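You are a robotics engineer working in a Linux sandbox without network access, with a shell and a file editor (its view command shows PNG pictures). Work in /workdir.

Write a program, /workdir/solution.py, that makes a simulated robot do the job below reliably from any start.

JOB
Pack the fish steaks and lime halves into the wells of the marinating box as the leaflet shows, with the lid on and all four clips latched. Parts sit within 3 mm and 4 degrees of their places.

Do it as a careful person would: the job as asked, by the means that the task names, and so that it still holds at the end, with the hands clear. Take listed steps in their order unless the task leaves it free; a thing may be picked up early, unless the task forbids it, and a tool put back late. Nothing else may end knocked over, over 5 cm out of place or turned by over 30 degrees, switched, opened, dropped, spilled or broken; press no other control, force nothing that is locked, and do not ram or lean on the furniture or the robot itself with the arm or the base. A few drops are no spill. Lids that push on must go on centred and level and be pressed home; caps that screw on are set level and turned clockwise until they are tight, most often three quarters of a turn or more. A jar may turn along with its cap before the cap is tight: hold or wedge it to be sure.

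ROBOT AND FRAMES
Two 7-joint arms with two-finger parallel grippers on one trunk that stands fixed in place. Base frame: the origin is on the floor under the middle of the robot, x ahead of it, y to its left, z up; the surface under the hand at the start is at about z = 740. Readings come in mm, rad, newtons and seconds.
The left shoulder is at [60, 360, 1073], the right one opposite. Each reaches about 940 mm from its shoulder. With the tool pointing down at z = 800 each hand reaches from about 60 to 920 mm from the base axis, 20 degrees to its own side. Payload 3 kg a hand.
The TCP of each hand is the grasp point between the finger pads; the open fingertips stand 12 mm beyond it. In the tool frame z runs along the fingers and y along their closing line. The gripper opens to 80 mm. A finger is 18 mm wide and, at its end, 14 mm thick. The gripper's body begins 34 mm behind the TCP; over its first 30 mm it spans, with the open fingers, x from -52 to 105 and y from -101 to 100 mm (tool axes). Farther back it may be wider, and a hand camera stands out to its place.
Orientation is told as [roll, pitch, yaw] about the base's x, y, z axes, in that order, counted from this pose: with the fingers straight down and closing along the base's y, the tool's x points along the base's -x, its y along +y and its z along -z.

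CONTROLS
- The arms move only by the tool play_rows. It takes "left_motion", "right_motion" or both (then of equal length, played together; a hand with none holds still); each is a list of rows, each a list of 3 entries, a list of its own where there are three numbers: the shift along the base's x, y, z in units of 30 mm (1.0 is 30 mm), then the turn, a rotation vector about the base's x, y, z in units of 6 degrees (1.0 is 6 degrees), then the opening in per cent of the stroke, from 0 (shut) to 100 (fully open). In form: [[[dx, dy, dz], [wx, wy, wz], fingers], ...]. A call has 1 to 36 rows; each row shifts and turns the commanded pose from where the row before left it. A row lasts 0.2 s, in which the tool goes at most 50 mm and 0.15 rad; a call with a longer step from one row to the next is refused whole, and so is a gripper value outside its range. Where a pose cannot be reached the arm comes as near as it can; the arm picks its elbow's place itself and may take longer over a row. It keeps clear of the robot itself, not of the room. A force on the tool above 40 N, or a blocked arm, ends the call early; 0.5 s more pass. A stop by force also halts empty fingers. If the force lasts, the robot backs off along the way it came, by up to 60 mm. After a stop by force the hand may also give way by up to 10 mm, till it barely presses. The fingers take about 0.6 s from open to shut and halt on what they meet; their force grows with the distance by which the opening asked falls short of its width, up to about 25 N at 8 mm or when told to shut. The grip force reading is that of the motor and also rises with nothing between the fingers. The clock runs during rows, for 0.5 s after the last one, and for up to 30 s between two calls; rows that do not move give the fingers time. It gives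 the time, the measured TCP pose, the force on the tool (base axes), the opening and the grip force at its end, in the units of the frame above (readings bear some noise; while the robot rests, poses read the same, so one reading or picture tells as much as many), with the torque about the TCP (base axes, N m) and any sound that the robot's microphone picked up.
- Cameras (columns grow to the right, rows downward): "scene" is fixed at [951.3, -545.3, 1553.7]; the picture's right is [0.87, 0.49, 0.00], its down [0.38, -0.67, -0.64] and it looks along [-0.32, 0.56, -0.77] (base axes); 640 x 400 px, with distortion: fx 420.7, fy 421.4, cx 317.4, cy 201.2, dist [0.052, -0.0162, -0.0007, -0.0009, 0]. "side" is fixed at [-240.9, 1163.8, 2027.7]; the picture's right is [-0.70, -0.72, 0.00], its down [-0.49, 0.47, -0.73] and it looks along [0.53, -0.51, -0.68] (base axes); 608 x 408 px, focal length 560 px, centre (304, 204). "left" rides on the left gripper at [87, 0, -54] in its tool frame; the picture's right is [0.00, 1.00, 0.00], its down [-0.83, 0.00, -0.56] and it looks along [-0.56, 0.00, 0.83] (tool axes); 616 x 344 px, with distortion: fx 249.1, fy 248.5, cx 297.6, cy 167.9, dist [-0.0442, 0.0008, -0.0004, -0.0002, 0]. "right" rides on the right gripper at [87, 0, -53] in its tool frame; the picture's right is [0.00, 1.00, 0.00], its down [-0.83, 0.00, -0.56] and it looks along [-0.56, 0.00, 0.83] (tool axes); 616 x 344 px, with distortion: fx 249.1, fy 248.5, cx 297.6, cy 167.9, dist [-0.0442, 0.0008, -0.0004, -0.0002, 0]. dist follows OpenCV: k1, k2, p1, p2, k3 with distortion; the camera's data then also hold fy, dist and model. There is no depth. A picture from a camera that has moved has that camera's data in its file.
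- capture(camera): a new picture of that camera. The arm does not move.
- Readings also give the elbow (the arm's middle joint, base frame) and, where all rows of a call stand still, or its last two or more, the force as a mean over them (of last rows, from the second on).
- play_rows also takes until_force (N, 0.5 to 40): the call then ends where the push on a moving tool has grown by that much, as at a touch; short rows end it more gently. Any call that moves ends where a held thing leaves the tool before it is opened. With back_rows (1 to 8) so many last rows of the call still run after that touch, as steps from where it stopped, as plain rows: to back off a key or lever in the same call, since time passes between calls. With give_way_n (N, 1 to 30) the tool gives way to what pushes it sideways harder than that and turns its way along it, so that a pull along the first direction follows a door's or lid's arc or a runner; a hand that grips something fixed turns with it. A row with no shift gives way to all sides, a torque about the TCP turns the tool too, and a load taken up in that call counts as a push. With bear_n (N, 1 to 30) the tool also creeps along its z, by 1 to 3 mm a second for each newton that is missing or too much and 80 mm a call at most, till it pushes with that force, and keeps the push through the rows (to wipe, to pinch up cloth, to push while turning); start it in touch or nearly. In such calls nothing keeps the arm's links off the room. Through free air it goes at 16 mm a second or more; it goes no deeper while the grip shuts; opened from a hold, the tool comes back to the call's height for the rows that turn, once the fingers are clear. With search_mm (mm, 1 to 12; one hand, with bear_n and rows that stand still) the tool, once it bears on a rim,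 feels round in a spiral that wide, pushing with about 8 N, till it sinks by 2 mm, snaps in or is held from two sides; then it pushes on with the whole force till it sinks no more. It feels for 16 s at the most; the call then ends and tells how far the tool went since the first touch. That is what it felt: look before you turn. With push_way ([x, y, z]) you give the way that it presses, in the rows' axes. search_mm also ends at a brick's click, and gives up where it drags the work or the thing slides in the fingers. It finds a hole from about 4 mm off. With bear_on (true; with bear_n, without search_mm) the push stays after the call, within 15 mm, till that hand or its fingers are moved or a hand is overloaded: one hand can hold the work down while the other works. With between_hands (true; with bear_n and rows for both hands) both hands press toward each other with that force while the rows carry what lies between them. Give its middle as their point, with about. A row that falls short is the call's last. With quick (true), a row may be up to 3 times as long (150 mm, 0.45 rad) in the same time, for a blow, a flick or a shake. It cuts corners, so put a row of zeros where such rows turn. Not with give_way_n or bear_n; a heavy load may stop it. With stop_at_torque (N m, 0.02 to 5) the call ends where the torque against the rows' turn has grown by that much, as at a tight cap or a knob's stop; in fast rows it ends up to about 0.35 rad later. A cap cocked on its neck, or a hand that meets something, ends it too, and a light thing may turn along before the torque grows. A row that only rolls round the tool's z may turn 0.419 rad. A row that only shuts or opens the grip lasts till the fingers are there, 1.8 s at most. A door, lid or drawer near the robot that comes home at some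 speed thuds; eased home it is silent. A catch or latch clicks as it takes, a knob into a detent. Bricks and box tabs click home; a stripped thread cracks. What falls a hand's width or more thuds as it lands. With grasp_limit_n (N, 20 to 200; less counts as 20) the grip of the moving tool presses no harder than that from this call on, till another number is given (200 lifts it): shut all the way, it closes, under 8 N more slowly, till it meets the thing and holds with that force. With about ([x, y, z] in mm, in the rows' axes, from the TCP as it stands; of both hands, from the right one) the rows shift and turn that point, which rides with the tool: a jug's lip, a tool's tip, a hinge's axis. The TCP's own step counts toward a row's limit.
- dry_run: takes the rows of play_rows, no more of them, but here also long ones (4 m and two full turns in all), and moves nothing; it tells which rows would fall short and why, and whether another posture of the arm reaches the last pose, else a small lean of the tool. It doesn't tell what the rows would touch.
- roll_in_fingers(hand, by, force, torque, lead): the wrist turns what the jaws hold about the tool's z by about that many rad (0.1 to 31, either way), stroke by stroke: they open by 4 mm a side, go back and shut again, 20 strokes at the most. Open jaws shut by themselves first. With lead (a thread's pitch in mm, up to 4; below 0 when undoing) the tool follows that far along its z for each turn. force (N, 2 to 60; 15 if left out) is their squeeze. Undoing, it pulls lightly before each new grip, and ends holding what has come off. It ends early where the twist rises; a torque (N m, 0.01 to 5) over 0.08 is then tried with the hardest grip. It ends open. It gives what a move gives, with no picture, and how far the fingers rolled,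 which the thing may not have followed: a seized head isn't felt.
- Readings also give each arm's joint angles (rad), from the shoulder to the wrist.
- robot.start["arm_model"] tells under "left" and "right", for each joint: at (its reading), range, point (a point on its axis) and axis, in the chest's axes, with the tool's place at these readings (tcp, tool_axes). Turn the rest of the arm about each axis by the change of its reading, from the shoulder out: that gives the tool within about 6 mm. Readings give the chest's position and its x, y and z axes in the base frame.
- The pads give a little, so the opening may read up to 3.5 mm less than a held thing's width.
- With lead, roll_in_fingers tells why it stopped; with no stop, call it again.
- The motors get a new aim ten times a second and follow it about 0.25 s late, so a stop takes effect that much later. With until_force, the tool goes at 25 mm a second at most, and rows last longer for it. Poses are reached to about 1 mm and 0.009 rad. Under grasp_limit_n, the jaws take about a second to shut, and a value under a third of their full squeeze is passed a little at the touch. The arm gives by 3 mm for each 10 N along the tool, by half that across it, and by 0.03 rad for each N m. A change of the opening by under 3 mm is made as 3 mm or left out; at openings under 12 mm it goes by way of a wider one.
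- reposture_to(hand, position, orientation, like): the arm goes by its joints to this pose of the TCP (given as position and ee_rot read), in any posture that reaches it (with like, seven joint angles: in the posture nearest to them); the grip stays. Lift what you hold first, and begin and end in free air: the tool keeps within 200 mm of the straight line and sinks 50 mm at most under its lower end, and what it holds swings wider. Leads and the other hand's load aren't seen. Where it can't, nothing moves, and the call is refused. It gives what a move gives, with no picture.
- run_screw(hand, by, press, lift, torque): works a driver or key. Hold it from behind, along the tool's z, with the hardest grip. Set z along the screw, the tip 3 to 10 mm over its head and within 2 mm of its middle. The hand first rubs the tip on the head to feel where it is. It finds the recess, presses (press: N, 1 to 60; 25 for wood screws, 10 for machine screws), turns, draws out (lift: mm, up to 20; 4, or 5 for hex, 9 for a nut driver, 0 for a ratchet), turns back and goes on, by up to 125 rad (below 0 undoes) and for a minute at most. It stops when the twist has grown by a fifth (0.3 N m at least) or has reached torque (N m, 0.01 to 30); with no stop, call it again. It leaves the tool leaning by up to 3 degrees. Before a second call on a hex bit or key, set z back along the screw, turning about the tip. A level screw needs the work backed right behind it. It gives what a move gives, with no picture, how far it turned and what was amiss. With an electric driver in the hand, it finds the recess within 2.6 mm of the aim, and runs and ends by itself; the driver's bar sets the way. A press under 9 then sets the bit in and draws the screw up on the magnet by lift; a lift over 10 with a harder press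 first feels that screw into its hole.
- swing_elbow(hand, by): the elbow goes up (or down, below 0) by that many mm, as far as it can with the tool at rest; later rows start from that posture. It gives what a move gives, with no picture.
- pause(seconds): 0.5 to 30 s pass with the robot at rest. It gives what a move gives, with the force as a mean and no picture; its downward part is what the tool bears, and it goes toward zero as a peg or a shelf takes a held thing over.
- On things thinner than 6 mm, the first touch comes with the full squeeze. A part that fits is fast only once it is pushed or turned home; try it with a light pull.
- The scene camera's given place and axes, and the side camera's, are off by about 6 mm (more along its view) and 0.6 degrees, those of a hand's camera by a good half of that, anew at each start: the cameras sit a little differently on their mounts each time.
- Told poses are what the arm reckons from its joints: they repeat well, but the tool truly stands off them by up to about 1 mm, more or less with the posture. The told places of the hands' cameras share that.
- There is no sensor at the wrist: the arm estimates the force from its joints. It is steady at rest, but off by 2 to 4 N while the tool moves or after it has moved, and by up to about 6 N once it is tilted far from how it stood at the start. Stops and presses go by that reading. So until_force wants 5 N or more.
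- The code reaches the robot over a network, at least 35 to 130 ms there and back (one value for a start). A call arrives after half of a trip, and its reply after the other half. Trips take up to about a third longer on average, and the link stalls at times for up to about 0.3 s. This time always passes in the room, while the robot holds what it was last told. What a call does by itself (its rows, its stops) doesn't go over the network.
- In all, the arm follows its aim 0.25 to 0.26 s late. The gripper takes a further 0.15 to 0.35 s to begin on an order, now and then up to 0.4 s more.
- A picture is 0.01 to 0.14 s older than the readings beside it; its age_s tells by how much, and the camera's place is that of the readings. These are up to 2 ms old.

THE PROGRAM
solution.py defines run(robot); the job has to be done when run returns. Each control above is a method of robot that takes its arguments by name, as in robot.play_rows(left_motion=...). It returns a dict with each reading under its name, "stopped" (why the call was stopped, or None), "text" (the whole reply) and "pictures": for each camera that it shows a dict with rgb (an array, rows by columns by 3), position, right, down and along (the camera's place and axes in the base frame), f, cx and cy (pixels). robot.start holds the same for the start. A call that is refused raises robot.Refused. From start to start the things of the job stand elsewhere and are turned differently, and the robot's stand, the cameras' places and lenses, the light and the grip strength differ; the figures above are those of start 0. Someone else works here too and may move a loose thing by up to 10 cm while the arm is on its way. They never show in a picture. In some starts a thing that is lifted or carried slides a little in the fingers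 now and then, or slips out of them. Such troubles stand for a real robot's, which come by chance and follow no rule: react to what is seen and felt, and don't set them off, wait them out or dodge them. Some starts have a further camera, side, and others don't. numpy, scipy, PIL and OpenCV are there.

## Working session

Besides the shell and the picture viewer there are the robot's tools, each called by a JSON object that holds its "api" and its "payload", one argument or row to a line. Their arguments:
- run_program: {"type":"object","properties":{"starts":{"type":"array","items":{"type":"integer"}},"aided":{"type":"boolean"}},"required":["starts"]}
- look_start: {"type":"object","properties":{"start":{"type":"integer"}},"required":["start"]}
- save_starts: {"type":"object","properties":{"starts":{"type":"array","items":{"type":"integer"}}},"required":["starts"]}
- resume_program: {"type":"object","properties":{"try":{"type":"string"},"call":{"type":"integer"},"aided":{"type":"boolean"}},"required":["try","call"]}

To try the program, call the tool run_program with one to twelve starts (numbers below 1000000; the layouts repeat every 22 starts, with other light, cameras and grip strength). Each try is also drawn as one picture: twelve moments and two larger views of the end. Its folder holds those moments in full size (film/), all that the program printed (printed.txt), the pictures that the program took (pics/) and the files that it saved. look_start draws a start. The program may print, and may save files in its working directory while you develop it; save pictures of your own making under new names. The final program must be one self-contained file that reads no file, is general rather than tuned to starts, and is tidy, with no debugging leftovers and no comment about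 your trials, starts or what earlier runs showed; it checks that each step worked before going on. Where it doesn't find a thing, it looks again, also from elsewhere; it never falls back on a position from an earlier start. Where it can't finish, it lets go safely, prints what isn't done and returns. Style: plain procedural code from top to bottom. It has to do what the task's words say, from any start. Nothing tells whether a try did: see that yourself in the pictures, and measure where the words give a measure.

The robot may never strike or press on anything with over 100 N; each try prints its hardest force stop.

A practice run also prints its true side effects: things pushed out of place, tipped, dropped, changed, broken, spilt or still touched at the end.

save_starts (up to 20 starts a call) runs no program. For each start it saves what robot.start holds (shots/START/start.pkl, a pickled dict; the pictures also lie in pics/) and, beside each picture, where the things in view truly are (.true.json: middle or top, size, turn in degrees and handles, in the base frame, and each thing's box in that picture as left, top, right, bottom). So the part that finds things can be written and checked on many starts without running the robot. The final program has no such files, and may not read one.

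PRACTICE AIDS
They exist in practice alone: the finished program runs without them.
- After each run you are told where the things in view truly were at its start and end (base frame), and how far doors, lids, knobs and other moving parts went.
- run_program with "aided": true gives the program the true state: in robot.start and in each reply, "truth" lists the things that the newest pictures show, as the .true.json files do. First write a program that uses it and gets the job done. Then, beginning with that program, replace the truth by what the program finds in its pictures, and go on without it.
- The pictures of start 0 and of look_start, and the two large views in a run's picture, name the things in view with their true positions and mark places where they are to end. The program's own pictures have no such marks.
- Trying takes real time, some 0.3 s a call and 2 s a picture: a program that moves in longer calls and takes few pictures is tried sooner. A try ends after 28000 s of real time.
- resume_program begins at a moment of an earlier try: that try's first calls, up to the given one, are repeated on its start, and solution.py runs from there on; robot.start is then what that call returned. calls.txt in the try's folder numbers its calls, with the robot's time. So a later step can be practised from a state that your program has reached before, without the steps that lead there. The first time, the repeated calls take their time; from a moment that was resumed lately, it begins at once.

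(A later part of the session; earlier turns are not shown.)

```bash
cd /workdir && cat src/e_job.py
```

```text
# ---------------------------------------------------------------- picking up and putting down

GRIPS = {  # the TCP's height over the underside, the width, and the room left beside it on the way down
    "steak": (19.5, 47.6, 12), "lime": (20.0, 35.0, 12), "deck": (22.0, 18.0, 16), "lid": (26.0, 28.0, 16)}
PLAIN = [(0, 0, 0, 0)]  # skew, pitch and roll of the hand on a thing, and how much higher it stays
PITCHED = list(itertools.product(range(-90, 90, 15), range(-20, 46, 5), [0], [0]))
SHALLOW = [(skew, pitch, *rest) for skew in range(-90, 90, 10) for pitch in range(-20, 41, 10)
           for rest in ((5, 2.5), (-5, 2.5), (0, 3), (0, 5))]
WAYS_TO_GRASP = [(hand, slants) for slants in (PLAIN, PITCHED, SHALLOW) for hand in ("left", "right")]


def width_across(thing, pose):
    """A thing's width along the closing line of a hand at pose."""
    width = GRIPS[thing["kind"]][1]
    return np.hypot(*unit(pose[3] - thing["pose"][3]) * (width, 74 if thing["kind"] == "steak" else width))


def opening_for(thing, pose):
    return min(width_across(thing, pose) + GRIPS[thing["kind"]][2], 80)


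def plan_grasp(hand, thing, slants, margin=3.0, but=()):
    """A pose at which the hand can grasp a thing, or None."""
    options = []
    for (skew, pitch, roll, higher), turn in itertools.product(slants, (0, 180)):
        round_and_plain = thing["kind"] != "steak" and slants is PLAIN
        for side in skew + turn + np.arange(0, 180, 15 if round_and_plain else 180):
            tilt = lean(side, pitch) + lean(side + 90, roll)
            grasp = compose(thing["pose"], make_pose(0, 0, GRIPS[thing["kind"]][0] + higher, side, tilt))
            opening = opening_for(thing, grasp)
            options.append((opening + abs(pitch) / 3 + abs(roll) + 3 * higher, [grasp], opening))
    chosen = choose(hand, options, [thing, *but], margin)
    return chosen and chosen[0]


def squeeze():
    """Shut the fingers: firmly on the deck and the lid, just enough on food."""
    held = STATE["held"]
    asked = 0 if held["kind"] in PLATES else held["width"] - 1.6
    fingers(held["hand"], asked)
    for _ in range(4):
        force = reading(held["hand"], "finger_force")
        if force > 4:
            break
        fingers(held["hand"], min(asked + 5, 80))
        asked -= (5.5 - force) / 2
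        fingers(held["hand"], asked)


def confirm(hand, thing):
    """Look down on a loose thing and fit its pose. Gives the view, or None if the thing is not there."""
    view = look_down_on(hand, thing["pose"], 260 if thing["kind"] in PLATES else 195)
    if any(t is thing for t in find(thing["kind"], [view], thing["pose"], 130)) and refine(thing, [view]):
        return view
    thing["lost"] = True
    return None


def line_up(hand, thing, slants):
    """Measure a thing from above and from close by. Gives the pose to grasp it, or None if it has moved."""
    above = confirm(hand, thing)
    grasp = above and plan_grasp(hand, thing, slants, margin=2)
    if grasp is None:
        return None
    if thing["kind"] == "lime":
        thing["pose"][3] = grasp[3]
    travel(hand, raised(grasp, 26), opening_for(thing, grasp))
    close, seen = look(hand), dict(thing)
    if not refine(seen, [close]) or abs(seen["pose"] - thing["pose"]).max() > 6:
        thing["lost"] = True
        return None
    hold = compose(inverse(thing["pose"]), grasp)
    refine(thing, [above, close], LEVEL)
    if thing["kind"] in FACES:
        thing["face"] = marks_of(above, thing["kind"], thing["pose"])
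    return compose(thing["pose"], hold)


def pick(hand, thing, grasp):
    """Grasp a thing and lift it, level, to where it clears everything."""
    kind = thing["kind"]
    travel(hand, compose(grasp, make_pose(0, 0, 12)) + make_pose(0, 0, 12), opening_for(thing, grasp))
    trim(hand)
    play(hand, [grasp], 4, until_force=7)
    if hand_pose(hand)[2] > grasp[2] + 4:
        thing["lost"] = True
        raise Trouble(f"the fingers met something on the way to the {kind}")
    forget([thing])
    STATE["held"] = held = dict(thing, hand=hand, width=width_across(thing, grasp) - 1)
    squeeze()
    held["grip"] = compose(inverse(hand_pose(hand)), thing["pose"])
    check_hold()
    if kind in FACES:
        held["marks"] = marks_of(look(hand), kind, thing["pose"])
    level = compose(make_pose(*thing["pose"][:4]), inverse(held["grip"]))
    move(hand, [raised(grasp, 8), raised(level, max(cruise_height() - level[2], 12))], 15)
    check_hold()


def still_held():
    held = STATE["held"]
    return reading(held["hand"], "finger_force") > 2 and reading(held["hand"], "opening") > held["width"] - 7


def check_hold():
    if not still_held():
        raise Trouble(f"the {STATE['held']['kind']} slipped out of the fingers")


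def gap_around(thing, points):
    return np.linalg.norm(points[:, None, :2] - top_points(thing)[:, :2], axis=2).min()


def better_places(thing, ways, turns):
    """The thing at free places where it can be grasped in one of these ways, the nearest first."""
    grid = np.mgrid[200:960:20, -340:800:20].reshape(2, -1).T
    points = obstacles([thing])
    for place in sorted(grid, key=lambda place: apart(place, thing["pose"])):
        for (hand, slants), turn in itertools.product(ways, turns):
            if not in_reach(hand, make_pose(*place, TABLE + 20, YAW_MIDDLE[hand]), 15):
                continue
            there = dict(thing, pose=make_pose(*place, thing["pose"][2], thing["pose"][3] + turn))
            corners = cv2.convexHull(top_points(there)[:, :2].astype(np.float32))[:, 0]
            if (all(cv2.pointPolygonTest(STATE["table"], corner, False) > 0 for corner in corners)
                    and gap_around(there, points) > (4 if in_box(there["pose"]) else 20)
                    and plan_grasp(hand, there, slants, 3 if in_box(there["pose"]) else 12, [thing]) is not None):
                yield there


def put_aside():
    """Put the held thing down on the table, where the left hand can grasp it plainly."""
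    held = STATE["held"]
    hand, kind = held["hand"], held["kind"]
    opening = min(held["width"] + GRIPS[kind][2], 80)
    below = compose(STATE["aim"][hand], held["grip"])
    lying = {"kind": kind, "pose": make_pose(*below[:2], TABLE, below[3]), "packed": False}
    for thing in better_places(lying, WAYS_TO_GRASP[:1], (0, 30, -30, 60, -60, 90, -90)):
        chosen = choose(hand, [(0, [compose(thing["pose"], inverse(held["grip"]))], opening)])
        if chosen and not in_box(thing["pose"]):
            travel(hand, raised(chosen[0], 27))
            check_hold()
            play(hand, chosen, 4, until_force=7)
            THINGS.append(thing)
            return release(hand, opening)
    raise Trouble(f"there is no free place for the {kind}")


def release(hand, opening):
    fingers(hand, opening)
    STATE["held"] = None
    rise(hand)


def slide(hand, path, opening, pace):
    """Rest the fingertips on a thing's top at the start of a path, and take it along that path."""
    travel(hand, raised(path[0], 60), opening)
    move(hand, [raised(path[0], 12)], 10)
    trim(hand)
    if play(hand, [raised(path[0], -6)], 0.8, until_force=5):
        raise Trouble("the fingertips felt nothing to slide")
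    depth = hand_pose(hand)[2] - path[0][2] - 2.5
    play(hand, [raised(pose, depth) for pose in path], pace, rest=2)
    rise(hand, 10)


def slide_free(thing):
    """Slide a thing that no hand can grasp to a place where one can."""
    hand = min(PARKED, key=lambda hand: apart(STATE["shoulder"][hand], thing["pose"]))
    if not (thing.get("askew") or confirm(hand, thing)):
        return
    toward, points = bearing(STATE["shoulder"][hand] - thing["pose"][:3]), obstacles([thing])
    inset, top = (66, 9) if thing["kind"] in PLATES else (0, FACES[thing["kind"]][2])
    touch = to_world(thing["pose"], [*inset * unit(toward - thing["pose"][3]), top + 13])
    for there in better_places(thing, WAYS_TO_GRASP[2:] if in_box(thing["pose"]) else WAYS_TO_GRASP[2:4], [0]):
        shifts = np.linspace(0, make_pose(*(there["pose"] - thing["pose"])[:3]), 8)
        gaps = [gap_around(dict(thing, pose=thing["pose"] + shift), points) for shift in shifts]
        options = [(slant, shifts + raised(make_pose(*touch, toward + turn, lean(toward, slant)), slant / 10), 0)
                   for slant in range(0, 46, 5) for turn in range(0, 360, 30)]
        path = min(gaps) >= min(gaps[0], 10) and choose(hand, options, [thing], 2)
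        if path:
            thing.update(pose=there["pose"], lost=True)
            return slide(hand, path, 0, 5)
    raise Trouble(f"the {thing['kind']} lies out of reach")


def loose(kind):
    """The loose things of a kind in the order in which to take them, after looking for any that are lost."""
    for thing in [t for t in things_of(kind) if t.get("lost")]:
        if len(things_of(kind)) > COUNT[kind]:
            forget([thing])
        else:
            search(thing)
    if not things_of(kind, packed=False):
        survey()
    things = sorted(things_of(kind, packed=False), key=lambda t: apart(t["pose"], STATE["shoulder"]["left"]))
    if not things:
        raise Trouble(f"no loose {kind} is to be seen")
    return [t for t in things if t.get("askew")] or things


# ---------------------------------------------------------------- packing

def place_of(seat):
    """The pose at which a seat's part belongs. Parts on the deck split the deck's play in the box."""
    holders = [the("box")["pose"]]
    if seat["kind"] in FACES:
        holders += [raised(deck["pose"], -DECK_SEAT) for deck in things_of("deck", packed=True)]
    return compose(np.mean(holders, 0), seat["pose"])


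def part_at(seat, packed=None):
    """The part that is known to lie in a seat, or None."""
    for thing in things_of(seat["kind"], packed):
        if not thing.get("lost") and (abs(thing["pose"] - place_of(seat))[:3] < (9, 9, 2.5)).all():
            return thing
    return None


def fetch(seats):
    """Get a part for one of these free seats into the left hand, by way of a better place where need be.

    Ends with an empty hand where a part has fallen into one of the seats by itself.
    """
    kind = seats[0]["kind"]
    for _ in range(8):
        things = loose(kind)
        if any(part_at(seat) for seat in seats):
            return
        ways = [(hand, thing, slants) for hand, slants in WAYS_TO_GRASP for thing in things]
        way = next((way for way in ways if plan_grasp(*way) is not None), None)
        if way is None:
            slide_free(things[0])
            continue
        hand, thing, slants = way
        direct = hand == "left" and slants is PLAIN and not thing.get("askew")
        if direct and kind in PLATES:
            measure_box()
        grasp = plan_grasp(*way) if thing.get("askew") else line_up(*way)
        if grasp is not None:
            pick(hand, thing, grasp)
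            if direct:
                return
            put_aside()
    raise Trouble(f"no {kind} could be picked up")


def plan_setting(seat):
    """The hand's pose for setting the held part in: leaning off the wall, and rather with the camera over the box."""
    tilt = lean(-90 * np.sign(seat["pose"][1]), seat["lean"])
    options = []
    for turn in (0, 180):
        part = compose(place_of(seat), make_pose(0, 0, 26 * np.sin(np.radians(seat["lean"])), turn, tilt))
        pose = compose(part, inverse(STATE["held"]["grip"]))
        options.append((0 if in_box(compose(pose, make_pose(-87, 0, 0))) else 4, [pose], 60))
    chosen = choose("left", options, box_parts())
    if chosen is None:
        raise Trouble(f"the place of the {seat['kind']} is out of reach")
    return chosen[0]


def check_grip(view):
    """Measure how the held part sits in the fingers."""
    check_hold()
    held = STATE["held"]
    held["pose"] = compose(view["hand_pose"], held["grip"])
    if not (match_marks(held, held["marks"], view, LEVEL) if "marks" in held else refine(held, [view], FREE)):
        raise Trouble(f"the {held['kind']} sits askew in the fingers")
    held["grip"] = make_pose(*compose(inverse(view["hand_pose"]), held["pose"])[:4])


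def hover_over(seat):
    """Bring the held part over its seat and give the hand's pose for setting it in."""
    goal = plan_setting(seat)
    travel("left", raised(goal, cruise_height() - goal[2]))
    view = look("left")
    check_grip(view)
    if seat["kind"] in FACES and not check_box(view):
        raise Trouble("the box is no longer where it was")
    goal = plan_setting(seat)
    travel("left", raised(goal, cruise_height() - goal[2]))
    trim("left")
    return goal


def leave_in(seat, room):
    THINGS.append({"kind": seat["kind"], "pose": place_of(seat), "packed": False, "face": STATE["held"].get("face")})
    release("left", reading("left", "opening") + room)


def set_in_food(seat):
    goal = hover_over(seat)
    move("left", [raised(goal, 8)], 5, until_force=8)
    check_hold()
    play("left", [goal], 2, until_force=7)
    leave_in(seat, 7.5)


def set_in_plate(seat):
    """Lower the deck or the lid into the box, feeling for the way in, and press it home."""
    goal = hover_over(seat)
    for shift in ((0, 0), (1.5, 0), (-1.5, 0), (0, 1.5), (0, -1.5)):
        down = raised(goal, -2) + make_pose(*shift, 0)
        move("left", [make_pose(*down[:2], STATE["aim"]["left"][2], down[3])])
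        play("left", [down], 3, until_force=8)
        check_hold()
        play("left", [raised(STATE["aim"]["left"], -seat["press"])], 1, rest=3)
        if hand_pose("left")[2] < goal[2] + 2.5:
            play("left", [raised(STATE["aim"]["left"], seat["press"])])
            return leave_in(seat, 14)
        rise("left", 8)
    raise Trouble(f"the {seat['kind']} does not go into the box")


def inspect(part, seat):
    """Measure a part from above. Tells whether it lies in its seat or close to it."""
    kind = part["kind"]
    view = look_down_on("left", place_of(seat), 230 if kind in PLATES else 195 - seat["pose"][2])
    if kind in FACES and not check_box(view):
        raise Trouble("the box is no longer where it was")
    (score, pose), = spot(kind, [view], place_of(seat), 12)
    part["pose"] = same_way_round(pose, place_of(seat))
    if score < 0.4 or not refine(part, [view], FREE if kind in PLATES else LYING):
        return False
    if kind == "steak" and part.get("face") and not match_marks(part, part["face"], view, LYING):
        part["pose"][3] += 180
        match_marks(part, part["face"], view, LYING)
    return True


def nudge(part, place):
    """Slide a steak or a lime half to the middle of its well."""
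    opening, turns = (24, (90, -90)) if part["kind"] == "steak" else (0, (0, 180))
    start = same_way_round(part["pose"], place) if opening else make_pose(*part["pose"][:3], place[3])
    options = [(0, [pose + make_pose(0, 0, FACES[part["kind"]][2] + 13, turn) for pose in (start, place)], opening)
               for turn in turns]
    path = choose("left", options, box_parts())
    if path:
        slide("left", path, opening, 0.6)


def settle(seat):
    """See that the part in a seat sits right, and nudge it till it does."""
    part = part_at(seat)
    for nudges in range(6):
        if not inspect(part, seat):
            break
        x, y, z, yaw, *tilt = compose(inverse(place_of(seat)), same_way_round(part["pose"], place_of(seat)))
        if part["kind"] in PLATES:
            right = np.hypot(x, y) < 4 and z < 3.5 and np.hypot(*tilt) < 1.5
        else:
            right = np.hypot(x, y) < 1.5 + nudges / 5 and (part["kind"] == "lime" or abs(yaw) < 2.2 + nudges / 4)
        if right:
            return part.update(packed=True, pose=compose(place_of(seat), make_pose(x, y, 0, yaw)))
        if part["kind"] in PLATES:
            break
        nudge(part, place_of(seat))
    part.update(packed=False, lost=True)
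    raise Trouble(f"the {part['kind']} does not sit in its place")


def pack(seats):
    """Fill the seats of one layer, and see at the end that all its parts still sit right."""
    set_in = set_in_plate if seats[0]["kind"] in PLATES else set_in_food
    if set_in is set_in_food:
        measure_box()
    while free := [seat for seat in seats if not part_at(seat, packed=True)]:
        fetch(free)
        if STATE["held"]:
            set_in(free[0])
        settle(next(seat for seat in free if part_at(seat)))
    for seat in seats:
        settle(seat)


# ---------------------------------------------------------------- the clips

CLIP_CORNERS = [(41, -9.5), (41, 2.5), (35, 13.2)]  # along and out from the hinge


def clip_angle(clip):
    """How far a clip stands open, by how far its blue reaches out from the box as seen from above."""
    box = the("box")["pose"]
    view = look_down_on("left", to_world(box, clip_point(clip, 0, RIM - HINGE_HEIGHT)), 150)
    outs = np.arange(0, 60, 0.5)
    lines = to_world(box, [[clip_point(clip, 0, 35, out, across) for out in outs] for across in (-7, 0, 7)])
    blue = colour_map([view], "blue", lines).mean(0) > 0.5
    if not blue.any():
        raise Trouble("the clip is not to be seen")
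    angles = np.arange(CLIP_OPEN + 1)
    corners = np.array([[clip_point(clip, angle, *corner) for corner in CLIP_CORNERS] for angle in angles])
    eye = to_local(box, camera_of(view)[0])
    shadows = eye + (corners - eye) * (eye[2] - HINGE_HEIGHT - 35) / (eye[2] - corners[..., 2:])
    reaches = (shadows[..., :2] @ unit(clip[0])).max(1) - clip[1]
    return CLIP_OPEN if outs[blue].max() > reaches[-1] - 3 else angles[np.argmax(reaches > outs[blue].max())]


def clip_path(clip, points, opening):
    """Hand poses through points in the box's frame, leaning as little as the arm's reach allows."""
    box = the("box")["pose"]
    points = to_world(box, points)
    toward = bearing(STATE["shoulder"]["left"] - points[0])
    options = [(slant, [make_pose(*point, box[3] + clip[0] + turn, lean(toward, slant)) for point in points], opening)
               for turn in (0, 180) for slant in range(0, 41, 4)]
    path = choose("left", options, box_parts())
    if path is None:
        raise Trouble("the clip is out of reach")
    return path


def raise_clip(clip, angle):
    """Pinch a clip by its sides and swing it most of the way up."""
    path = clip_path(clip, [clip_point(clip, a, 36) + (0, 0, 3) for a in np.linspace(angle, 20, 8)], 46)
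    travel("left", raised(path[0], 35), 46)
    trim("left")
    move("left", path[:1], 5, until_force=8)
    fingers("left", CLIP_WIDTH - 3)
    play("left", path[1:], 4, until_force=20)
    release("left", 46)


def push_clip(clip):
    """Push a raised clip home with the shut fingers."""
    before, home = clip_path(clip, [clip_point(clip, 0, 33, out) for out in (52, 24)], 0)
    travel("left", raised(before, 30), 0)
    move("left", [before], 5, until_force=8)
    play("left", [home], 2, rest=2)
    play("left", [before], 8)
    rise("left")


def latch(clips):
    for clip in clips:
        for pushes in itertools.count():
            measure_box()
            angle = STATE["clips"][clip] = clip_angle(clip)
            if angle < 7:
                break
            if pushes == 3:
                raise Trouble("a clip does not latch")
            if angle > 35:
                raise_clip(clip, angle)
            push_clip(clip)


# ---------------------------------------------------------------- the job

def leaflet_steps():
    def seats(kind, places, height, yaw=0, lean=0, press=0):
        return [{"kind": kind, "pose": make_pose(*place, height, yaw), "lean": lean, "press": press}
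                for place in places]

    return [("the lower steaks", pack, seats("steak", WELLS, BOX_FLOOR, lean=8)),
            ("the deck", pack, seats("deck", [(0, 0)], DECK_SEAT, press=1)),
            ("the lime halves", pack, seats("lime", LIME_WELLS, DECK_FLOOR, yaw=90)),
            ("the upper steaks", pack, seats("steak", WELLS, DECK_FLOOR, lean=5)),
            ("the lid", pack, seats("lid", [(0, 0)], LID_SEAT, press=6)),
            ("the clips", latch, CLIPS)]


def begin(robot):
    start = robot.start
    chest, axes = np.array(start["chest position"]), np.array(start["chest axes"])
    THINGS.clear()
    STATE.update(robot=robot, reply=start, held=None, beyond=[], surveys=itertools.count(), gain={}, camera={}, clips=dict.fromkeys(CLIPS, CLIP_OPEN),
                 mount={hand: np.zeros(6) for hand in PARKED}, opening=dict.fromkeys(PARKED, 80),
                 shoulder={hand: chest + start["arm_model"][hand]["point"][0] @ axes for hand in PARKED})
    STATE["aim"] = {hand: hand_pose(hand) for hand in PARKED}


def get_bearings():
    """Find all things and calibrate both hand cameras."""
    for _ in range(4):
        survey()
        if all(len(things_of(kind)) == count for kind, count in COUNT.items()):
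            break
    if not things_of("box") or not things_of("steak"):
        raise Trouble("the box or the steaks are not to be seen")
    THINGS.extend([dict(lime, kind="dish") for lime in things_of("lime")])
    STATE["table"] = cv2.convexHull(obstacles(things_of("leaflet"))[1:, :2].astype(np.float32))
    for hand, kind, heights in (("right", "steak", (180, 260, 180, 260)), ("left", "box", (330, 190) * 3)):
        nearest = sorted(things_of(kind), key=lambda t: apart(t["pose"], STATE["shoulder"][hand] + (480, 0, 0)))
        if not any(calibrate(hand, thing, heights) for thing in (nearest * 3)[:3]):
            raise Trouble(f"the {hand} camera could not be calibrated")


def let_go():
    """Put down what a hand still holds, or note it as lost, and lift the open fingers clear."""
    held = STATE["held"]
    if held and still_held():
        rise(held["hand"], 10)
        put_aside()
    elif held:
        THINGS.append(dict(held, pose=make_pose(*hand_pose(held["hand"])[:2], TABLE), lost=True))
    STATE["held"] = None
    for hand in PARKED:
        if STATE["aim"][hand][2] < cruise_height() - 2:
            release(hand, min(reading(hand, "opening") + 7, 80))


def carry_out(name, work, items):
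    """Do a step, and take it up again after each trouble."""
    for _ in range(4 + len(items)):
        try:
            let_go()
            work(items)
            return print(f"Done: {name}")
        except (Trouble, STATE["robot"].Refused) as trouble:
            print(f"Trouble with {name}: {trouble}")
    raise Trouble(f"too many troubles with {name}")


def run(robot):
    begin(robot)
    steps = leaflet_steps()
    try:
        get_bearings()
        while steps:
            carry_out(*steps[0])
            del steps[0]
    except (Trouble, robot.Refused) as trouble:
        print(f"Giving up: {trouble}. Not done: " + ", ".join(step[0] for step in steps))
    try:
        carry_out("the hands", park, PARKED)
    except Trouble:
        print("Not done: bringing the hands clear")
```

```bash
cd /workdir && cat dev.py mk.sh lg.sh sm.py mkres.py ed.py; cat off.py | head -80; ls runs
```

```text
# ================= dev wrapper
import pickle, traceback, sys, time
np.set_printoptions(precision=1, suppress=True, linewidth=200)
LOG = []; DEV = {"n": 0, "truth": [], "lines": []}
def dlog(*a):
    DEV["lines"].append(f"[{DEV['n']}] " + " ".join(str(x) for x in a))
_print = print
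def print(*a):
    dlog("PRINT", *a)
    if not a[0].startswith("Done") or "clips" in a[0]: _print(f"[{DEV['n']}]", *[str(x).replace("the left hand was stopped on its way: ", "").replace("the right hand was stopped on its way: ", "")[:105] for x in a])
class Spy:
    def __init__(s, r): s.r = r; s.start = r.start; s.Refused = r.Refused
    def __getattr__(s, name):
        def f(**kw):
            DEV["n"] += 1
            out = getattr(s.r, name)(**kw)
            T = out.get("truth") or []
            DEV["truth"] = T["things"] if isinstance(T, dict) else T
            if name == "play_rows":
                h = "left" if "left_motion" in kw else "right"
                heard = [l for l in out["text"].split("\n") if l.startswith("heard")]
                extra = ""
                if STATE.get("held"):
                    t = true_pose(dict(STATE["held"], pose=np.array(out[h + "_position"])))
                    if t is not None:
                        old = STATE["reply"]; STATE["reply"] = out; hp = hand_pose(h); STATE["reply"] = old
                        extra = f"inhand {to_local(hp, t[:3])} yaw {wrap(t[3]-hp[3],180):.0f} tilt {t[4]}"
                dlog("  ", sys._getframe(2).f_code.co_name, sys._getframe(3).f_code.co_name, h[0], len(kw[h + "_motion"]), out[h + "_position"], np.degrees(out[h + "_ee_rot"]), "F", out[h + "_ft_force"], "op", out[h + "_opening"], out[h + "_finger_force"], "t", out["t"], (out["stopped"] or "")[:90], *heard, extra)
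            return out
        return f
NAMES = {"steak": "steak", "lime": "lime half", "deck": "deck", "lid": "box lid", "box": "marinating box", "leaflet": "leaflet", "dish": "dish"}
HALF = {"steak": 9, "lime": 10, "deck": 15, "lid": 16, "box": 33, "leaflet": 133, "dish": 4}
def true_pose(thing):
    L = [t for t in DEV["truth"] if NAMES[thing["kind"]] in t["name"] and "centre" in t]
    if not L: return None
    t = min(L, key=lambda t: np.linalg.norm(np.array(t["centre"]) - thing["pose"][:3]))
    if apart(t["centre"], thing["pose"]) > 130: return None
    return np.array([*t["centre"], t.get("yaw", 0), t.get("tilt", 0)], float)
def err(thing):
    t = true_pose(thing)
    if t is None: return ""
    return f"ERR {to_world(thing['pose'], [0, 0, HALF[thing['kind']]]) - t[:3]} {wrap(thing['pose'][3] - t[3], 180) * (thing['kind'] != 'lime'):.1f} tilt {t[4]}"
_look = look
def look(hand):
    v = _look(hand); v["n"] = DEV["n"]
    LOG.append(dict(view={k: x for k, x in v.items() if k != "rgb"}, truth=DEV["truth"], things=pickle.loads(pickle.dumps(THINGS)), held=pickle.loads(pickle.dumps(STATE["held"])), state=pickle.loads(pickle.dumps({k: STATE[k] for k in ("clips", "opening", "face") if k in STATE})),
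                    stack=[f.name for f in traceback.extract_stack()[-5:-1]]))
    return v
_fit = fit
def fit(things, views, *a, **k):
    out = _fit(things, views, *a, **k)
    for t, o in zip(things, out):
        dlog("fit", sys._getframe(2).f_code.co_name, t["kind"], t["pose"], f"{o[0]:.2f} {o[1]:.2f}", err(t))
    if len(views) > 2: dlog("mount", {h: m.round(2).tolist() for h, m in STATE["mount"].items()})
    return out
_spot = spot
def spot(kind, *a, **k):
    out = _spot(kind, *a, **k)
    dlog("spot", kind, *[f"{s:.2f}@{p[[0,1,3]].astype(int).tolist()}" for s, p in out if s > 0.3])
    return out
_inspect = inspect
def inspect(part, seat):
    ok = _inspect(part, seat)
    t, b = true_pose(part), true_pose(the("box"))
    off = compose(inverse(place_of(seat)), part["pose"]); off[3] = wrap(off[3], 180)
    name = f"{seat['kind']}{seat['pose'][:3].astype(int).tolist()}".replace(" ", "").replace("[", "(").replace("]", ")")
    if t is not None and b is not None:
        hp = make_pose(b[0], b[1], b[2] - HALF["box"], the("box")["pose"][3])
        dlog("RESULT", name, "est", off, "true", to_local(hp, t[:3]) - seat["pose"][:3] - [0, 0, HALF[part["kind"]]], wrap(t[3] - b[3], 180), "tilt", t[4], ok)
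    else:
        dlog("RESULT", name, "est", off, ok)
    return ok
_spot_fallen = spot_fallen
def spot_fallen(kind, *a):
    s, p = _spot_fallen(kind, *a); dlog("FALLEN", kind, f"{s:.2f}", p, err(dict(kind=kind, pose=p))); return s, p
_clip_angle = clip_angle
def clip_angle(clip):
    a = _clip_angle(clip); p = to_world(the("box")["pose"], clip_point(clip, 0, 0))
    L = [t for t in DEV["truth"] if "clip" in t["name"] and apart(t["centre"], p) < 50]
    dlog("CLIP", clip[0], a, "true", L and {k: v for k, v in L[0].items() if "turn" in k or "angle" in k or "joint" in k or "deg" in k})
    return a
_match_marks = match_marks
def match_marks(thing, *a):
    before = thing["pose"].copy(); ok = _match_marks(thing, *a)
    dlog("marks", sys._getframe(1).f_code.co_name, ok, (thing["pose"] - before)[:4], err(thing))
    return ok
_run = run
def run(robot):
    t0 = time.process_time()
    try:
        _run(Spy(robot))
    except Exception:
        dlog("PRINT", traceback.format_exc()[-900:]); _print(traceback.format_exc()[-600:])
    finally:
        dlog("cpu", time.process_time() - t0)
        open("log.txt", "w").write("\n".join(DEV["lines"]) + "\n")
        pickle.dump(dict(log=LOG, state={k: v for k, v in STATE.items() if k not in ("robot", "reply")}), open("log.pkl", "wb"))
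#!/bin/sh
cd /workdir
if [ "$1" = final ]; then cat src/*.py > solution.py; else cat src/*.py dev.py $1 > solution.py; fi
python3 -c "import ast;ast.parse(open('/workdir/solution.py').read())" && wc -l solution.py
#!/bin/sh
awk -v a=$2 -v b=$3 '{n=substr($1,2)+0; if(n>=a&&n<=b)print}' /workdir/runs/$1/log.txt | sed 's/  */ /g; s/stopped in row/STOP/; s/the commanded pose.*measur*e*//; s/,//g' | cut -c1-${4:-210}
"""summary of runs: sm.py 014"""
import sys,glob,re,numpy as np
for f in sorted(sum([glob.glob(f'/workdir/runs/{a}*/log.txt') for a in sys.argv[1:]],[])):
    R={}; tr=[]; cl=[]
    for l in open(f):
        m=re.match(r'\[(\d+)\] RESULT (.*) est \[(.*?)\](?: true \[(.*?)\] (\S+))?',l)
        if m:
            t=np.array((m[4] or '9 9 9').split(),float); R.setdefault(m[2],[]).append((np.linalg.norm(t),0 if 'lime' in m[2] else abs(float(m[5] or 99))))
        if 'CLIP' in l: cl.append(str(int(float(l.split()[3]))))
    print(f.split('/')[-2],' | '.join('>'.join(f'{d:.1f}/{a:.0f}' for k,(d,a) in enumerate(v) if k==0 or abs(d-v[k-1][0])>0.6 or a!=v[k-1][1]) for v in R.values()),'clips',','.join(cl))
"""mkres.py RUN CALL [script]: solution.py that resumes with the state of that run"""
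import sys,pickle,base64,os,zlib
folder,call=sys.argv[1],int(sys.argv[2])
L=pickle.load(open(f"/workdir/runs/{folder}/log.pkl","rb")); e=[e for e in L["log"] if e["view"]["n"]<=call][-1]
st={k:L["state"][k] for k in ("mount","gain","table","camera") if k in L["state"]}; st.update(e.get("state",{})); st["held"]=e["held"]
blob=base64.b64encode(zlib.compress(pickle.dumps((st,e["things"]))))
body=open(sys.argv[3]).read() if len(sys.argv)>3 else '''
def get_bearings(): restore()
_ls = leaflet_steps
def leaflet_steps(): return _ls()[sum(t["packed"] for t in SAVED[1]) + sum(a == 0 for a in SAVED[0].get("clips", {}).values()):]
'''
open('/workdir/extra.py','w').write(f'''
import base64, zlib
SAVED = pickle.loads(zlib.decompress(base64.b64decode({blob!r})))
def restore():
    STATE.update(SAVED[0]); THINGS[:] = SAVED[1]; DEV["n"] = {call}
    for h in PARKED: STATE["opening"][h] = SAVED[0].get("opening", {{}}).get(h, float(reading(h, "opening")))
'''+body)
os.system('/workdir/mk.sh extra.py')
import re
A,B,C,D,J=['/workdir/src/'+x for x in('a_geometry.py','b_vision.py','c_motion.py','d_seeing.py','e_job.py')]
def sub(f,a,b,n=1):
    s=open(f).read(); assert a in s,(f,a); open(f,'w').write(s.replace(a,b,n))
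def setdef(f,name,text):
    """replace a top-level def (text may be empty)"""
    s=open(f).read(); m=re.search(r'^def %s\(.*?\n(?=\n\n\S|\n*\Z)'%name,s,re.S|re.M); assert m,name
    if text: s=s[:m.start()]+text.strip('\n')+'\n'+s[m.end():]
    else: s=s[:m.start()]+s[m.end()+2:]
    open(f,'w').write(s)
import glob,pickle,json,time,sys
exec(''.join(open(f).read() for f in sorted(glob.glob('/workdir/src/*.py'))))
from mont import mont
from scipy.spatial.transform import Rotation as Rot
np.set_printoptions(precision=2,suppress=True,linewidth=200)
def reset():
    STATE.update(mount={h:np.zeros(6) for h in('left','right')},gain={}); THINGS.clear()
def mkview(pic,r,h):
    T=np.eye(4);T[:3,:3]=Rot.from_euler('xyz',r[h+'_ee_rot']).as_matrix();T[:3,3]=r[h+'_position']
    return dict(pic,hand=h,opening=r[h+'_opening'],hand_pose=pose_of(T))
def oldview(f,h='left'):
    d=pickle.load(open(f,'rb')); return mkview(d['pic'],d['r'],h)
def new(kind,*p,packed=False):
    return dict(kind=kind,pose=make_pose(*p),packed=packed)
def draw(view,things,s=2,crop=None):
    im=cv2.resize(np.clip(view['rgb']*STATE['gain'][view['hand']]*150,0,255).astype(np.uint8)[:,:,::-1],None,fx=s,fy=s,interpolation=cv2.INTER_CUBIC)
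    for t in things:
        P,N,F,ok=match_edges(view,t,2.5); U=project(view,to_world(t['pose'],P))
        for u,f,o,n in zip(U,F,ok,N):
            g=o and abs((u-f)@n)<1.2
            cv2.circle(im,tuple(np.round((u+.5)*s-.5).astype(int).tolist()),1,(0,255,0) if g else (255,0,255),-1)
    if crop:
        c=(project(view,things[0]['pose'][:3]+[0,0,10])*s).astype(int); im=np.pad(im,((crop,crop),(crop,crop),(0,0)));c=np.clip(c,0,[616*s,344*s]); im=im[c[1]:c[1]+2*crop,c[0]:c[0]+2*crop]
    return np.ascontiguousarray(im)
NAMES = {"steak": "steak", "lime": "lime half", "deck": "deck", "lid": "box lid", "box": "marinating box", "leaflet": "leaflet", "dish": "dish"}
HALF = {"steak": 9, "lime": 10, "deck": 15, "lid": 16, "box": 33, "leaflet": 133, "dish": 4}
def loadrun(d):
    d=d if '/' in d else glob.glob('/workdir/runs/%03d_start%s'%(int(d.split('_')[0]),(d.split('_')+['*'])[1]))[0]
    L=pickle.load(open(d+'/log.pkl','rb')); STATE.update(L['state'])
    F=sorted([f for f in glob.glob(d+'/pics/*.png')],key=lambda f:int(f.split('/')[-1].split('_')[0]))[-len(L['log']):]
    for e,f in zip(L['log'],F): e['file']=f
    return {e['view']['n']:e for e in L['log']}
def use(e):
    v=dict(e['view']); v['rgb']=cv2.imread(e['file'])[:,:,::-1].copy()
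    THINGS[:]=pickle.loads(pickle.dumps(e['things'])); STATE['held']=pickle.loads(pickle.dumps(e['held'])); return v
def truepose(e,kind,near):
    L=[t for t in e['truth'] if NAMES[kind] in t['name'] and 'centre' in t]
    if not L: return None
    t=min(L,key=lambda t:np.linalg.norm(np.array(t['centre'])-near[:3]))
    held=e['held'] and e['held']['kind']==kind
    p=make_pose(*t['centre'],t['yaw'],e['view']['hand_pose'][4:] if held else (0,0))
    p[:3]=to_world(p,[0,0,-HALF[kind]]); return p
def ortho(v,pose,z,w,h,s=5,grid=10,img=None):
    X,Y=np.meshgrid(np.arange(-w*s,w*s+1)/s,-np.arange(-h*s,h*s+1)/s)
    P=to_world(pose,np.stack([X,Y,0*X+z],-1)); uv=project(v,P).astype(np.float32)
    if img is None: img=np.clip(v['rgb']*STATE['gain'][v['hand']]*170,0,255).astype(np.uint8)[:,:,::-1].copy()
    im=cv2.remap(img,uv,None,cv2.INTER_CUBIC)
    if im.ndim==2: im=cv2.cvtColor(im,cv2.COLOR_GRAY2BGR)
    if grid:
      for gx in range(-(w//grid)*grid,w+1,grid):
        for gy in range(-(h//grid)*grid,h+1,grid):
            cv2.circle(im,(int((gx+w)*s),int((h-gy)*s)),1 if gx==0 and gy==0 else 0,(0,255,255),-1)
    return im
def subject(e):
    v=e['view']
    if 'inspect' in e['stack'] and 'measure_box' not in e['stack']: return np.array([*v['position'][:2],790])
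    return v['hand_pose'][:3]

def cases(d,kind):
    """(category, entry, true pose) for the pictures of one run that show a thing of this kind at work"""
    R=loadrun(d); out=[]; prev=None
    for n,e in R.items():
        st=e['stack']; v=e['view']; held=e['held']
        cat='top' if 'confirm' in st else 'well' if 'inspect' in st and 'measure_box' not in st else ('ref' if held else 'close') if st[-1]=='pick' else 'hover' if held and 'measure_box' not in st else None
        if not cat or (held and held['kind']!=kind): continue
        if cat in('top','well'):
            d_=rotation([0,0,0])@(v['along']*np.cos(np.radians(9))-v['down']*np.sin(np.radians(9))); z=790 if cat=='well' and any(t['kind']=='deck' and t['packed'] for t in e['things']) else 750
            near=v['position']+d_*(z-v['position'][2])/d_[2]
        else: near=v['hand_pose'][:3]-[0,0,10 if held else 35]
        p=truepose(e,kind,near)
        if p is None or apart(p,near)>22: continue
        if cat=='ref': p[4:]=0
        out.append((cat,e,p))
    return out
003_start1
004_start2
005_start2
006_start2
007_start2
008_start0
009_start2
010_start0
011_start0
011_start1
011_start2
012_start2
013_start2
014_start3
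014_start4
014_start5
014_start6
015_start6
016_start12
016_start21
016_start3
016_start4
016_start6
016_start7
```

```bash
cd /workdir && ./lg.sh 016_start21 222 262 170
```

```text
[222] move pick l 8 [599.4 -180.9 843.4] [ -0.4 0.1 -20.9] F [1.5 1.3 -0.7] op 46.7 4.4 t 412.6 inhand [ 1.6 0.6 -11.4] yaw 1 tilt 0.0
[223] move travel l 27 [645.9 274.8 844.1] [ 4.4 0.1 178.5] F [0.7 0.4 1.0] op 46.7 3.8 t 418.6 inhand [ 0.9 -0. -11.1] yaw 1 tilt 5.0
[224] marks check_grip True [-0.3 -0.2 -0.2 -0. ] ERR [ 0.6 -0.2 0.8] -0.5 tilt 5.0
[224] fit check_box deck [719.8 315.8 772. 178.9 0. 0. ] 0.67 0.49 ERR [-0.2 -0.2 -0. ] -0.1 tilt 0.0
[225] move travel l 3 [646.9 274.9 843.9] [ 4.9 0. 178.6] F [1.1 0.1 1.0] op 46.7 4.8 t 420.6 inhand [ 0.9 -0. -10.9] yaw 0 tilt 5.0
[226] move trim l 2 [645.8 276.2 844.5] [ 4.9 0. 178.6] F [0.4 -0.2 1.1] op 46.7 4.4 t 421.5 inhand [ 0.8 -0.8 -11.5] yaw 0 tilt 5.0
[227] move set_in_food l 9 [645.8 276.0 805.6] [ 4.9 0. 178.6] F [2.8 0.5 -0.2] op 46.7 4.4 t 423.9 inhand [ 0.8 0.1 -10.6] yaw 0 tilt 5.0
[228] set_in_food pack l 6 [645.8 275.9 798.4] [ 4.9 0. 178.6] F [2.6 0.7 0.0] op 46.7 4.3 t 425.7 inhand [ 0.8 -0.1 -11.4] yaw 0 tilt 5.0
[229] fingers release l 5 [645.8 275.9 798.4] [ 4.9 0. 179.1] F [2.5 0.5 0.4] op 54.7 0.0 t 427.7 inhand [ 0.8 -0.2 -13.4] yaw 1 tilt 0.0
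[230] move rise l 4 [645.5 276.1 844.2] [ 4.9 0. 179.1] F [1.2 1.6 0.1] op 54.7 0.0 t 429.1 
[231] move travel l 10 [589.1 275.5 850.0] [ 0. 25.1 178.7] F [0.1 -0.1 1.4] op 79.4 0.1 t 432.1 
[232] fit check_box deck [723.1 315.6 772. 178.5 0. 0. ] 0.62 0.50 ERR [ 3.1 -0.4 -0. ] -0.5 tilt 0.0
[232] spot steak 0.95@[644 274 0]
[232] fit inspect steak [646.1 274.1 776. 182.1 0. 0. ] 0.78 1.00 ERR [ 1.1 -0.9 -0. ] 2.1 tilt 0.0
[232] marks inspect False [0. 0. 0. 0.] ERR [ 1.1 -0.9 -0. ] 2.1 tilt 0.0
[232] marks inspect True [-0.8 -0.3 0. -2.9] ERR [ 0.3 -1.2 -0. ] -0.8 tilt 0.0
[232] RESULT steak(734336) est [3.6 0.5 0. 0.7 0. 0. ] true [ 0.9 -0. 0. ] 1.0 tilt 0.0 True
[233] move travel l 3 [592.3 275.7 849.8] [ 0. 25.1 178.7] F [-0.9 0.1 0.6] op 79.4 0.1 t 434.1 
[234] fit check_box deck [722.7 315.4 772. 178.4 0. 0. ] 0.52 0.50 ERR [ 2.7 -0.6 -0. ] -0.6 tilt 0.0
[234] spot steak 0.95@[646 274 0]
[234] fit inspect steak [645.8 274.1 776. 181.3 0. 0. ] 0.77 1.00 ERR [ 0.8 -0.9 -0. ] 1.3 tilt 0.0
[234] marks inspect False [0. 0. 0. 0.] ERR [ 0.8 -0.9 -0. ] 1.3 tilt 0.0
[234] marks inspect True [-0.6 -0.4 0. -2.1] ERR [ 0.2 -1.3 -0. ] -0.8 tilt 0.0
[234] RESULT steak(734336) est [ 3.2 0.5 -0. 0.8 0. 0. ] true [0.8 0.1 0. ] 1.0 tilt 0.0 True
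[235] move travel l 3 [592.3 275.7 849.9] [ 0. 25.1 178.7] F [-0.9 0.1 0.7] op 79.4 0.1 t 436.1 
[236] fit check_box deck [723.4 315.8 772. 178.6 0. 0. ] 0.55 0.50 ERR [ 3.4 -0.2 -0. ] -0.4 tilt 0.0
[236] spot steak 0.96@[645 274 0]
[236] fit inspect steak [645.9 274.1 776. 181.7 0. 0. ] 0.78 1.00 ERR [ 0.9 -0.9 -0. ] 1.7 tilt 0.0
[236] marks inspect False [0. 0. 0. 0.] ERR [ 0.9 -0.9 -0. ] 1.7 tilt 0.0
[236] marks inspect True [-0.7 -0.3 0. -2.5] ERR [ 0.2 -1.2 -0. ] -0.7 tilt 0.0
[236] RESULT steak(734336) est [4.1 0.6 0. 0.7 0. 0. ] true [ 1. -0.2 0. ] 1.0 tilt 0.0 True
[237] move travel l 3 [592.3 275.7 849.9] [ 0. 25.1 178.7] F [-0.9 0.2 0.6] op 79.4 0.0 t 438.1 
[238] fit check_box deck [722.9 315.5 772. 178.5 0. 0. ] 0.56 0.50 ERR [ 2.9 -0.5 -0. ] -0.5 tilt 0.0
[238] spot steak 0.95@[646 274 0]
[238] fit inspect steak [645.8 274. 776. 181.6 0. 0. ] 0.75 1.00 ERR [ 0.8 -1. -0. ] 1.6 tilt 0.0
[238] marks inspect False [0. 0. 0. 0.] ERR [ 0.8 -1. -0. ] 1.6 tilt 0.0
[238] marks inspect True [-0.6 -0.3 0. -2.3] ERR [ 0.2 -1.3 -0. ] -0.7 tilt 0.0
[238] RESULT steak(734336) est [3.5 0.5 0. 0.8 0. 0. ] true [0.9 0. 0. ] 1.0 tilt 0.0 True
[239] move travel l 3 [592.3 275.7 849.9] [ 0. 25.1 178.7] F [-1.0 0.1 0.7] op 79.4 0.1 t 440.1 
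[240] fit check_box deck [723.2 316.2 772. 178.9 0. 0. ] 0.53 0.50 ERR [ 3.2 0.2 -0. ] -0.1 tilt 0.0
[240] spot steak 0.96@[645 274 0]
[240] fit inspect steak [645.8 274.1 776. 181.5 0. 0. ] 0.78 1.00 ERR [ 0.8 -0.9 -0. ] 1.5 tilt 0.0
[240] marks inspect False [0. 0. 0. 0.] ERR [ 0.8 -0.9 -0. ] 1.5 tilt 0.0
[240] marks inspect True [-0.6 -0.4 0. -2.2] ERR [ 0.2 -1.3 -0. ] -0.8 tilt 0.0
[240] RESULT steak(734336) est [ 4.1 0.6 -0. 0.4 0. 0. ] true [ 1.2 -0.5 0. ] 1.0 tilt 0.0 True
[241] move travel l 3 [592.3 275.7 849.9] [ 0. 25.1 178.7] F [-0.9 0.1 0.6] op 79.4 0.1 t 442.0 
[242] fit check_box deck [722.9 315.5 772. 178.5 0. 0. ] 0.57 0.50 ERR [ 2.9 -0.5 -0. ] -0.5 tilt 0.0
[242] spot steak 0.95@[646 274 0]
[242] fit inspect steak [645.8 274.2 776. 181.3 0. 0. ] 0.78 1.00 ERR [ 0.8 -0.8 -0. ] 1.3 tilt 0.0
[242] marks inspect False [0. 0. 0. 0.] ERR [ 0.8 -0.8 -0. ] 1.3 tilt 0.0
[242] marks inspect True [-0.6 -0.4 0. -2. ] ERR [ 0.2 -1.2 -0. ] -0.7 tilt 0.0
[242] RESULT steak(734336) est [3.5 0.5 0. 0.8 0. 0. ] true [0.9 0. 0. ] 1.0 tilt 0.0 True
[242] PRINT Trouble with the upper steaks: the steak does not sit in its place
[243] move travel l 9 [666.4 316.3 934.9] [ 0. 25.1 178.7] F [0.1 0.8 1.2] op 79.4 0.1 t 445.2 
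[244] spot box 0.54@[719 314 0]
[244] fit check_box deck [720. 316.4 772. 179. 0. 0. ] 0.76 0.86 ERR [-0. 0.4 -0. ] -0.0 tilt 0.0
[245] move travel l 8 [618.5 326.9 924.3] [ 0. 25. 178.7] F [1.6 0.2 0.9] op 79.4 0.1 t 448.1 
[247] move travel l 9 [528.6 275.7 923.8] [ 0. 25.1 178.7] F [-0.4 0.5 1.0] op 79.4 0.1 t 450.6 
[249] move travel l 9 [618.4 222.7 924.5] [ 0. 25.1 178.7] F [0.7 0.0 1.7] op 79.4 0.1 t 453.1 
[250] FALLEN steak 0.93 [644.9 274.8 773.7 1.1 2. 0.2] ERR [-0.1 -0.5 -2.3] 1.1 tilt 0.0
[250] fit search steak [645. 274.9 777.8 -1. 4.2 1.4] 0.77 3.00 ERR [ 0.2 -0.7 1.8] -1.0 tilt 0.0
[250] mount {'left': [1.88 0.7 -1.41 0.23 0.08 0.08] 'right': [1.01 -2.62 -4.48 0.28 0.35 0.07]}
[251] move travel l 9 [589.4 275.7 849.8] [ 0. 25.1 178.7] F [0.8 0.3 0.9] op 79.4 0.0 t 460.3 
[252] fit check_box deck [723.1 316. 772. 178.8 0. 0. ] 0.58 0.50 ERR [ 3.1 -0. -0. ] -0.2 tilt 0.0
[252] spot steak 0.96@[645 274 0]
[252] fit inspect steak [646.1 274.1 776. 181.7 0. 0. ] 0.75 1.00 ERR [ 1.1 -0.9 -0. ] 1.7 tilt 0.0
[252] marks inspect False [0. 0. 0. 0.] ERR [ 1.1 -0.9 -0. ] 1.7 tilt 0.0
[252] marks inspect True [-0.7 -0.3 0. -2.5] ERR [ 0.4 -1.2 -0. ] -0.8 tilt 0.0
[252] RESULT steak(734336) est [3.7 0.5 0. 0.4 0. 0. ] true [ 1.1 -0.4 0. ] 1.0 tilt 0.0 True
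[253] move travel l 3 [592.6 275.4 849.8] [ 0. 25.1 178.7] F [0.9 1.3 0.2] op 79.4 0.0 t 462.3 
[254] fit check_box deck [723.1 315.6 772. 178.4 0. 0. ] 0.56 0.50 ERR [ 3.1 -0.4 -0. ] -0.6 tilt 0.0
[254] spot steak 0.95@[646 274 0]
[254] fit inspect steak [646.2 274.1 776. 181.7 0. 0. ] 0.72 1.00 ERR [ 1.2 -0.9 -0. ] 1.7 tilt 0.0
[254] marks inspect False [0. 0. 0. 0.] ERR [ 1.2 -0.9 -0. ] 1.7 tilt 0.0
[254] marks inspect True [-0.6 -0.3 0. -2.4] ERR [ 0.5 -1.2 -0. ] -0.8 tilt 0.0
[254] RESULT steak(734336) est [ 3.3 0.5 -0. 0.8 0. 0. ] true [0.9 0. 0. ] 1.0 tilt 0.0 True
[255] move travel l 3 [592.6 275.4 849.8] [ 0. 25.1 178.7] F [1.0 1.3 0.1] op 79.4 0.0 t 464.2 
[256] fit check_box deck [723.1 315.7 772. 178.5 0. 0. ] 0.56 0.50 ERR [ 3.1 -0.3 -0. ] -0.5 tilt 0.0
[256] spot steak 0.95@[646 274 0]
[256] fit inspect steak [646.2 274.1 776. 181.7 0. 0. ] 0.73 1.00 ERR [ 1.2 -0.9 -0. ] 1.7 tilt 0.0
[256] marks inspect False [0. 0. 0. 0.] ERR [ 1.2 -0.9 -0. ] 1.7 tilt 0.0
[256] marks inspect True [-0.7 -0.3 0. -2.5] ERR [ 0.5 -1.2 -0. ] -0.7 tilt 0.0
[256] RESULT steak(734336) est [ 3.4 0.5 -0. 0.8 0. 0. ] true [ 0.9 -0. -0. ] 1.0 tilt 0.0 True
[257] move travel l 3 [592.6 275.4 849.8] [ 0. 25.1 178.7] F [0.9 1.3 0.1] op 79.4 0.0 t 466.2 
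[258] fit check_box deck [723.1 315.7 772. 178.5 0. 0. ] 0.54 0.50 ERR [ 3.1 -0.3 -0. ] -0.5 tilt 0.0
[258] spot steak 0.95@[646 274 0]
[258] fit inspect steak [646.2 274.1 776. 181.6 0. 0. ] 0.69 1.00 ERR [ 1.2 -0.9 -0. ] 1.6 tilt 0.0
[258] marks inspect False [0. 0. 0. 0.] ERR [ 1.2 -0.9 -0. ] 1.6 tilt 0.0
[258] marks inspect True [-0.6 -0.3 0. -2.3] ERR [ 0.5 -1.2 -0. ] -0.7 tilt 0.0
[258] RESULT steak(734336) est [3.4 0.5 0. 0.8 0. 0. ] true [ 0.9 -0.1 -0. ] 1.0 tilt 0.0 True
[259] move travel l 3 [592.6 275.4 849.8] [ 0. 25.1 178.7] F [0.9 1.3 0.2] op 79.4 0.0 t 468.1 
[260] fit check_box deck [723. 315.7 772. 178.5 0. 0. ] 0.54 0.50 ERR [ 3. -0.3 -0. ] -0.5 tilt 0.0
[260] spot steak 0.95@[646 274 0]
[260] fit inspect steak [646.2 274.1 776. 181.6 0. 0. ] 0.70 1.00 ERR [ 1.2 -0.9 -0. ] 1.6 tilt 0.0
[260] marks inspect False [0. 0. 0. 0.] ERR [ 1.2 -0.9 -0. ] 1.6 tilt 0.0
[260] marks inspect True [-0.7 -0.3 0. -2.3] ERR [ 0.5 -1.2 -0. ] -0.6 tilt 0.0
[260] RESULT steak(734336) est [3.3 0.5 0. 0.8 0. 0. ] true [ 0.9 -0.1 0. ] 1.0 tilt 0.0 True
[261] move travel l 3 [592.6 275.4 849.8] [ 0. 25.1 178.7] F [0.9 1.3 0.2] op 79.4 0.0 t 470.1 
[262] fit check_box deck [723. 315.7 772. 178.5 0. 0. ] 0.53 0.50 ERR [ 3. -0.3 -0. ] -0.5 tilt 0.0
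[262] spot steak 0.95@[646 274 0]
[262] fit inspect steak [646.2 274.2 776. 181.5 0. 0. ] 0.77 1.00 ERR [ 1.2 -0.8 -0. ] 1.5 tilt 0.0
[262] marks inspect False [0. 0. 0. 0.] ERR [ 1.2 -0.8 -0. ] 1.5 tilt 0.0
[262] marks inspect True [-0.6 -0.3 0. -2.3] ERR [ 0.5 -1.2 -0. ] -0.7 tilt 0.0
[262] RESULT steak(734336) est [3.3 0.5 0. 0.8 0. 0. ] true [ 0.9 -0.1 0. ] 1.0 tilt 0.0 True
[262] PRINT Trouble with the upper steaks: the steak does not sit in its place
```

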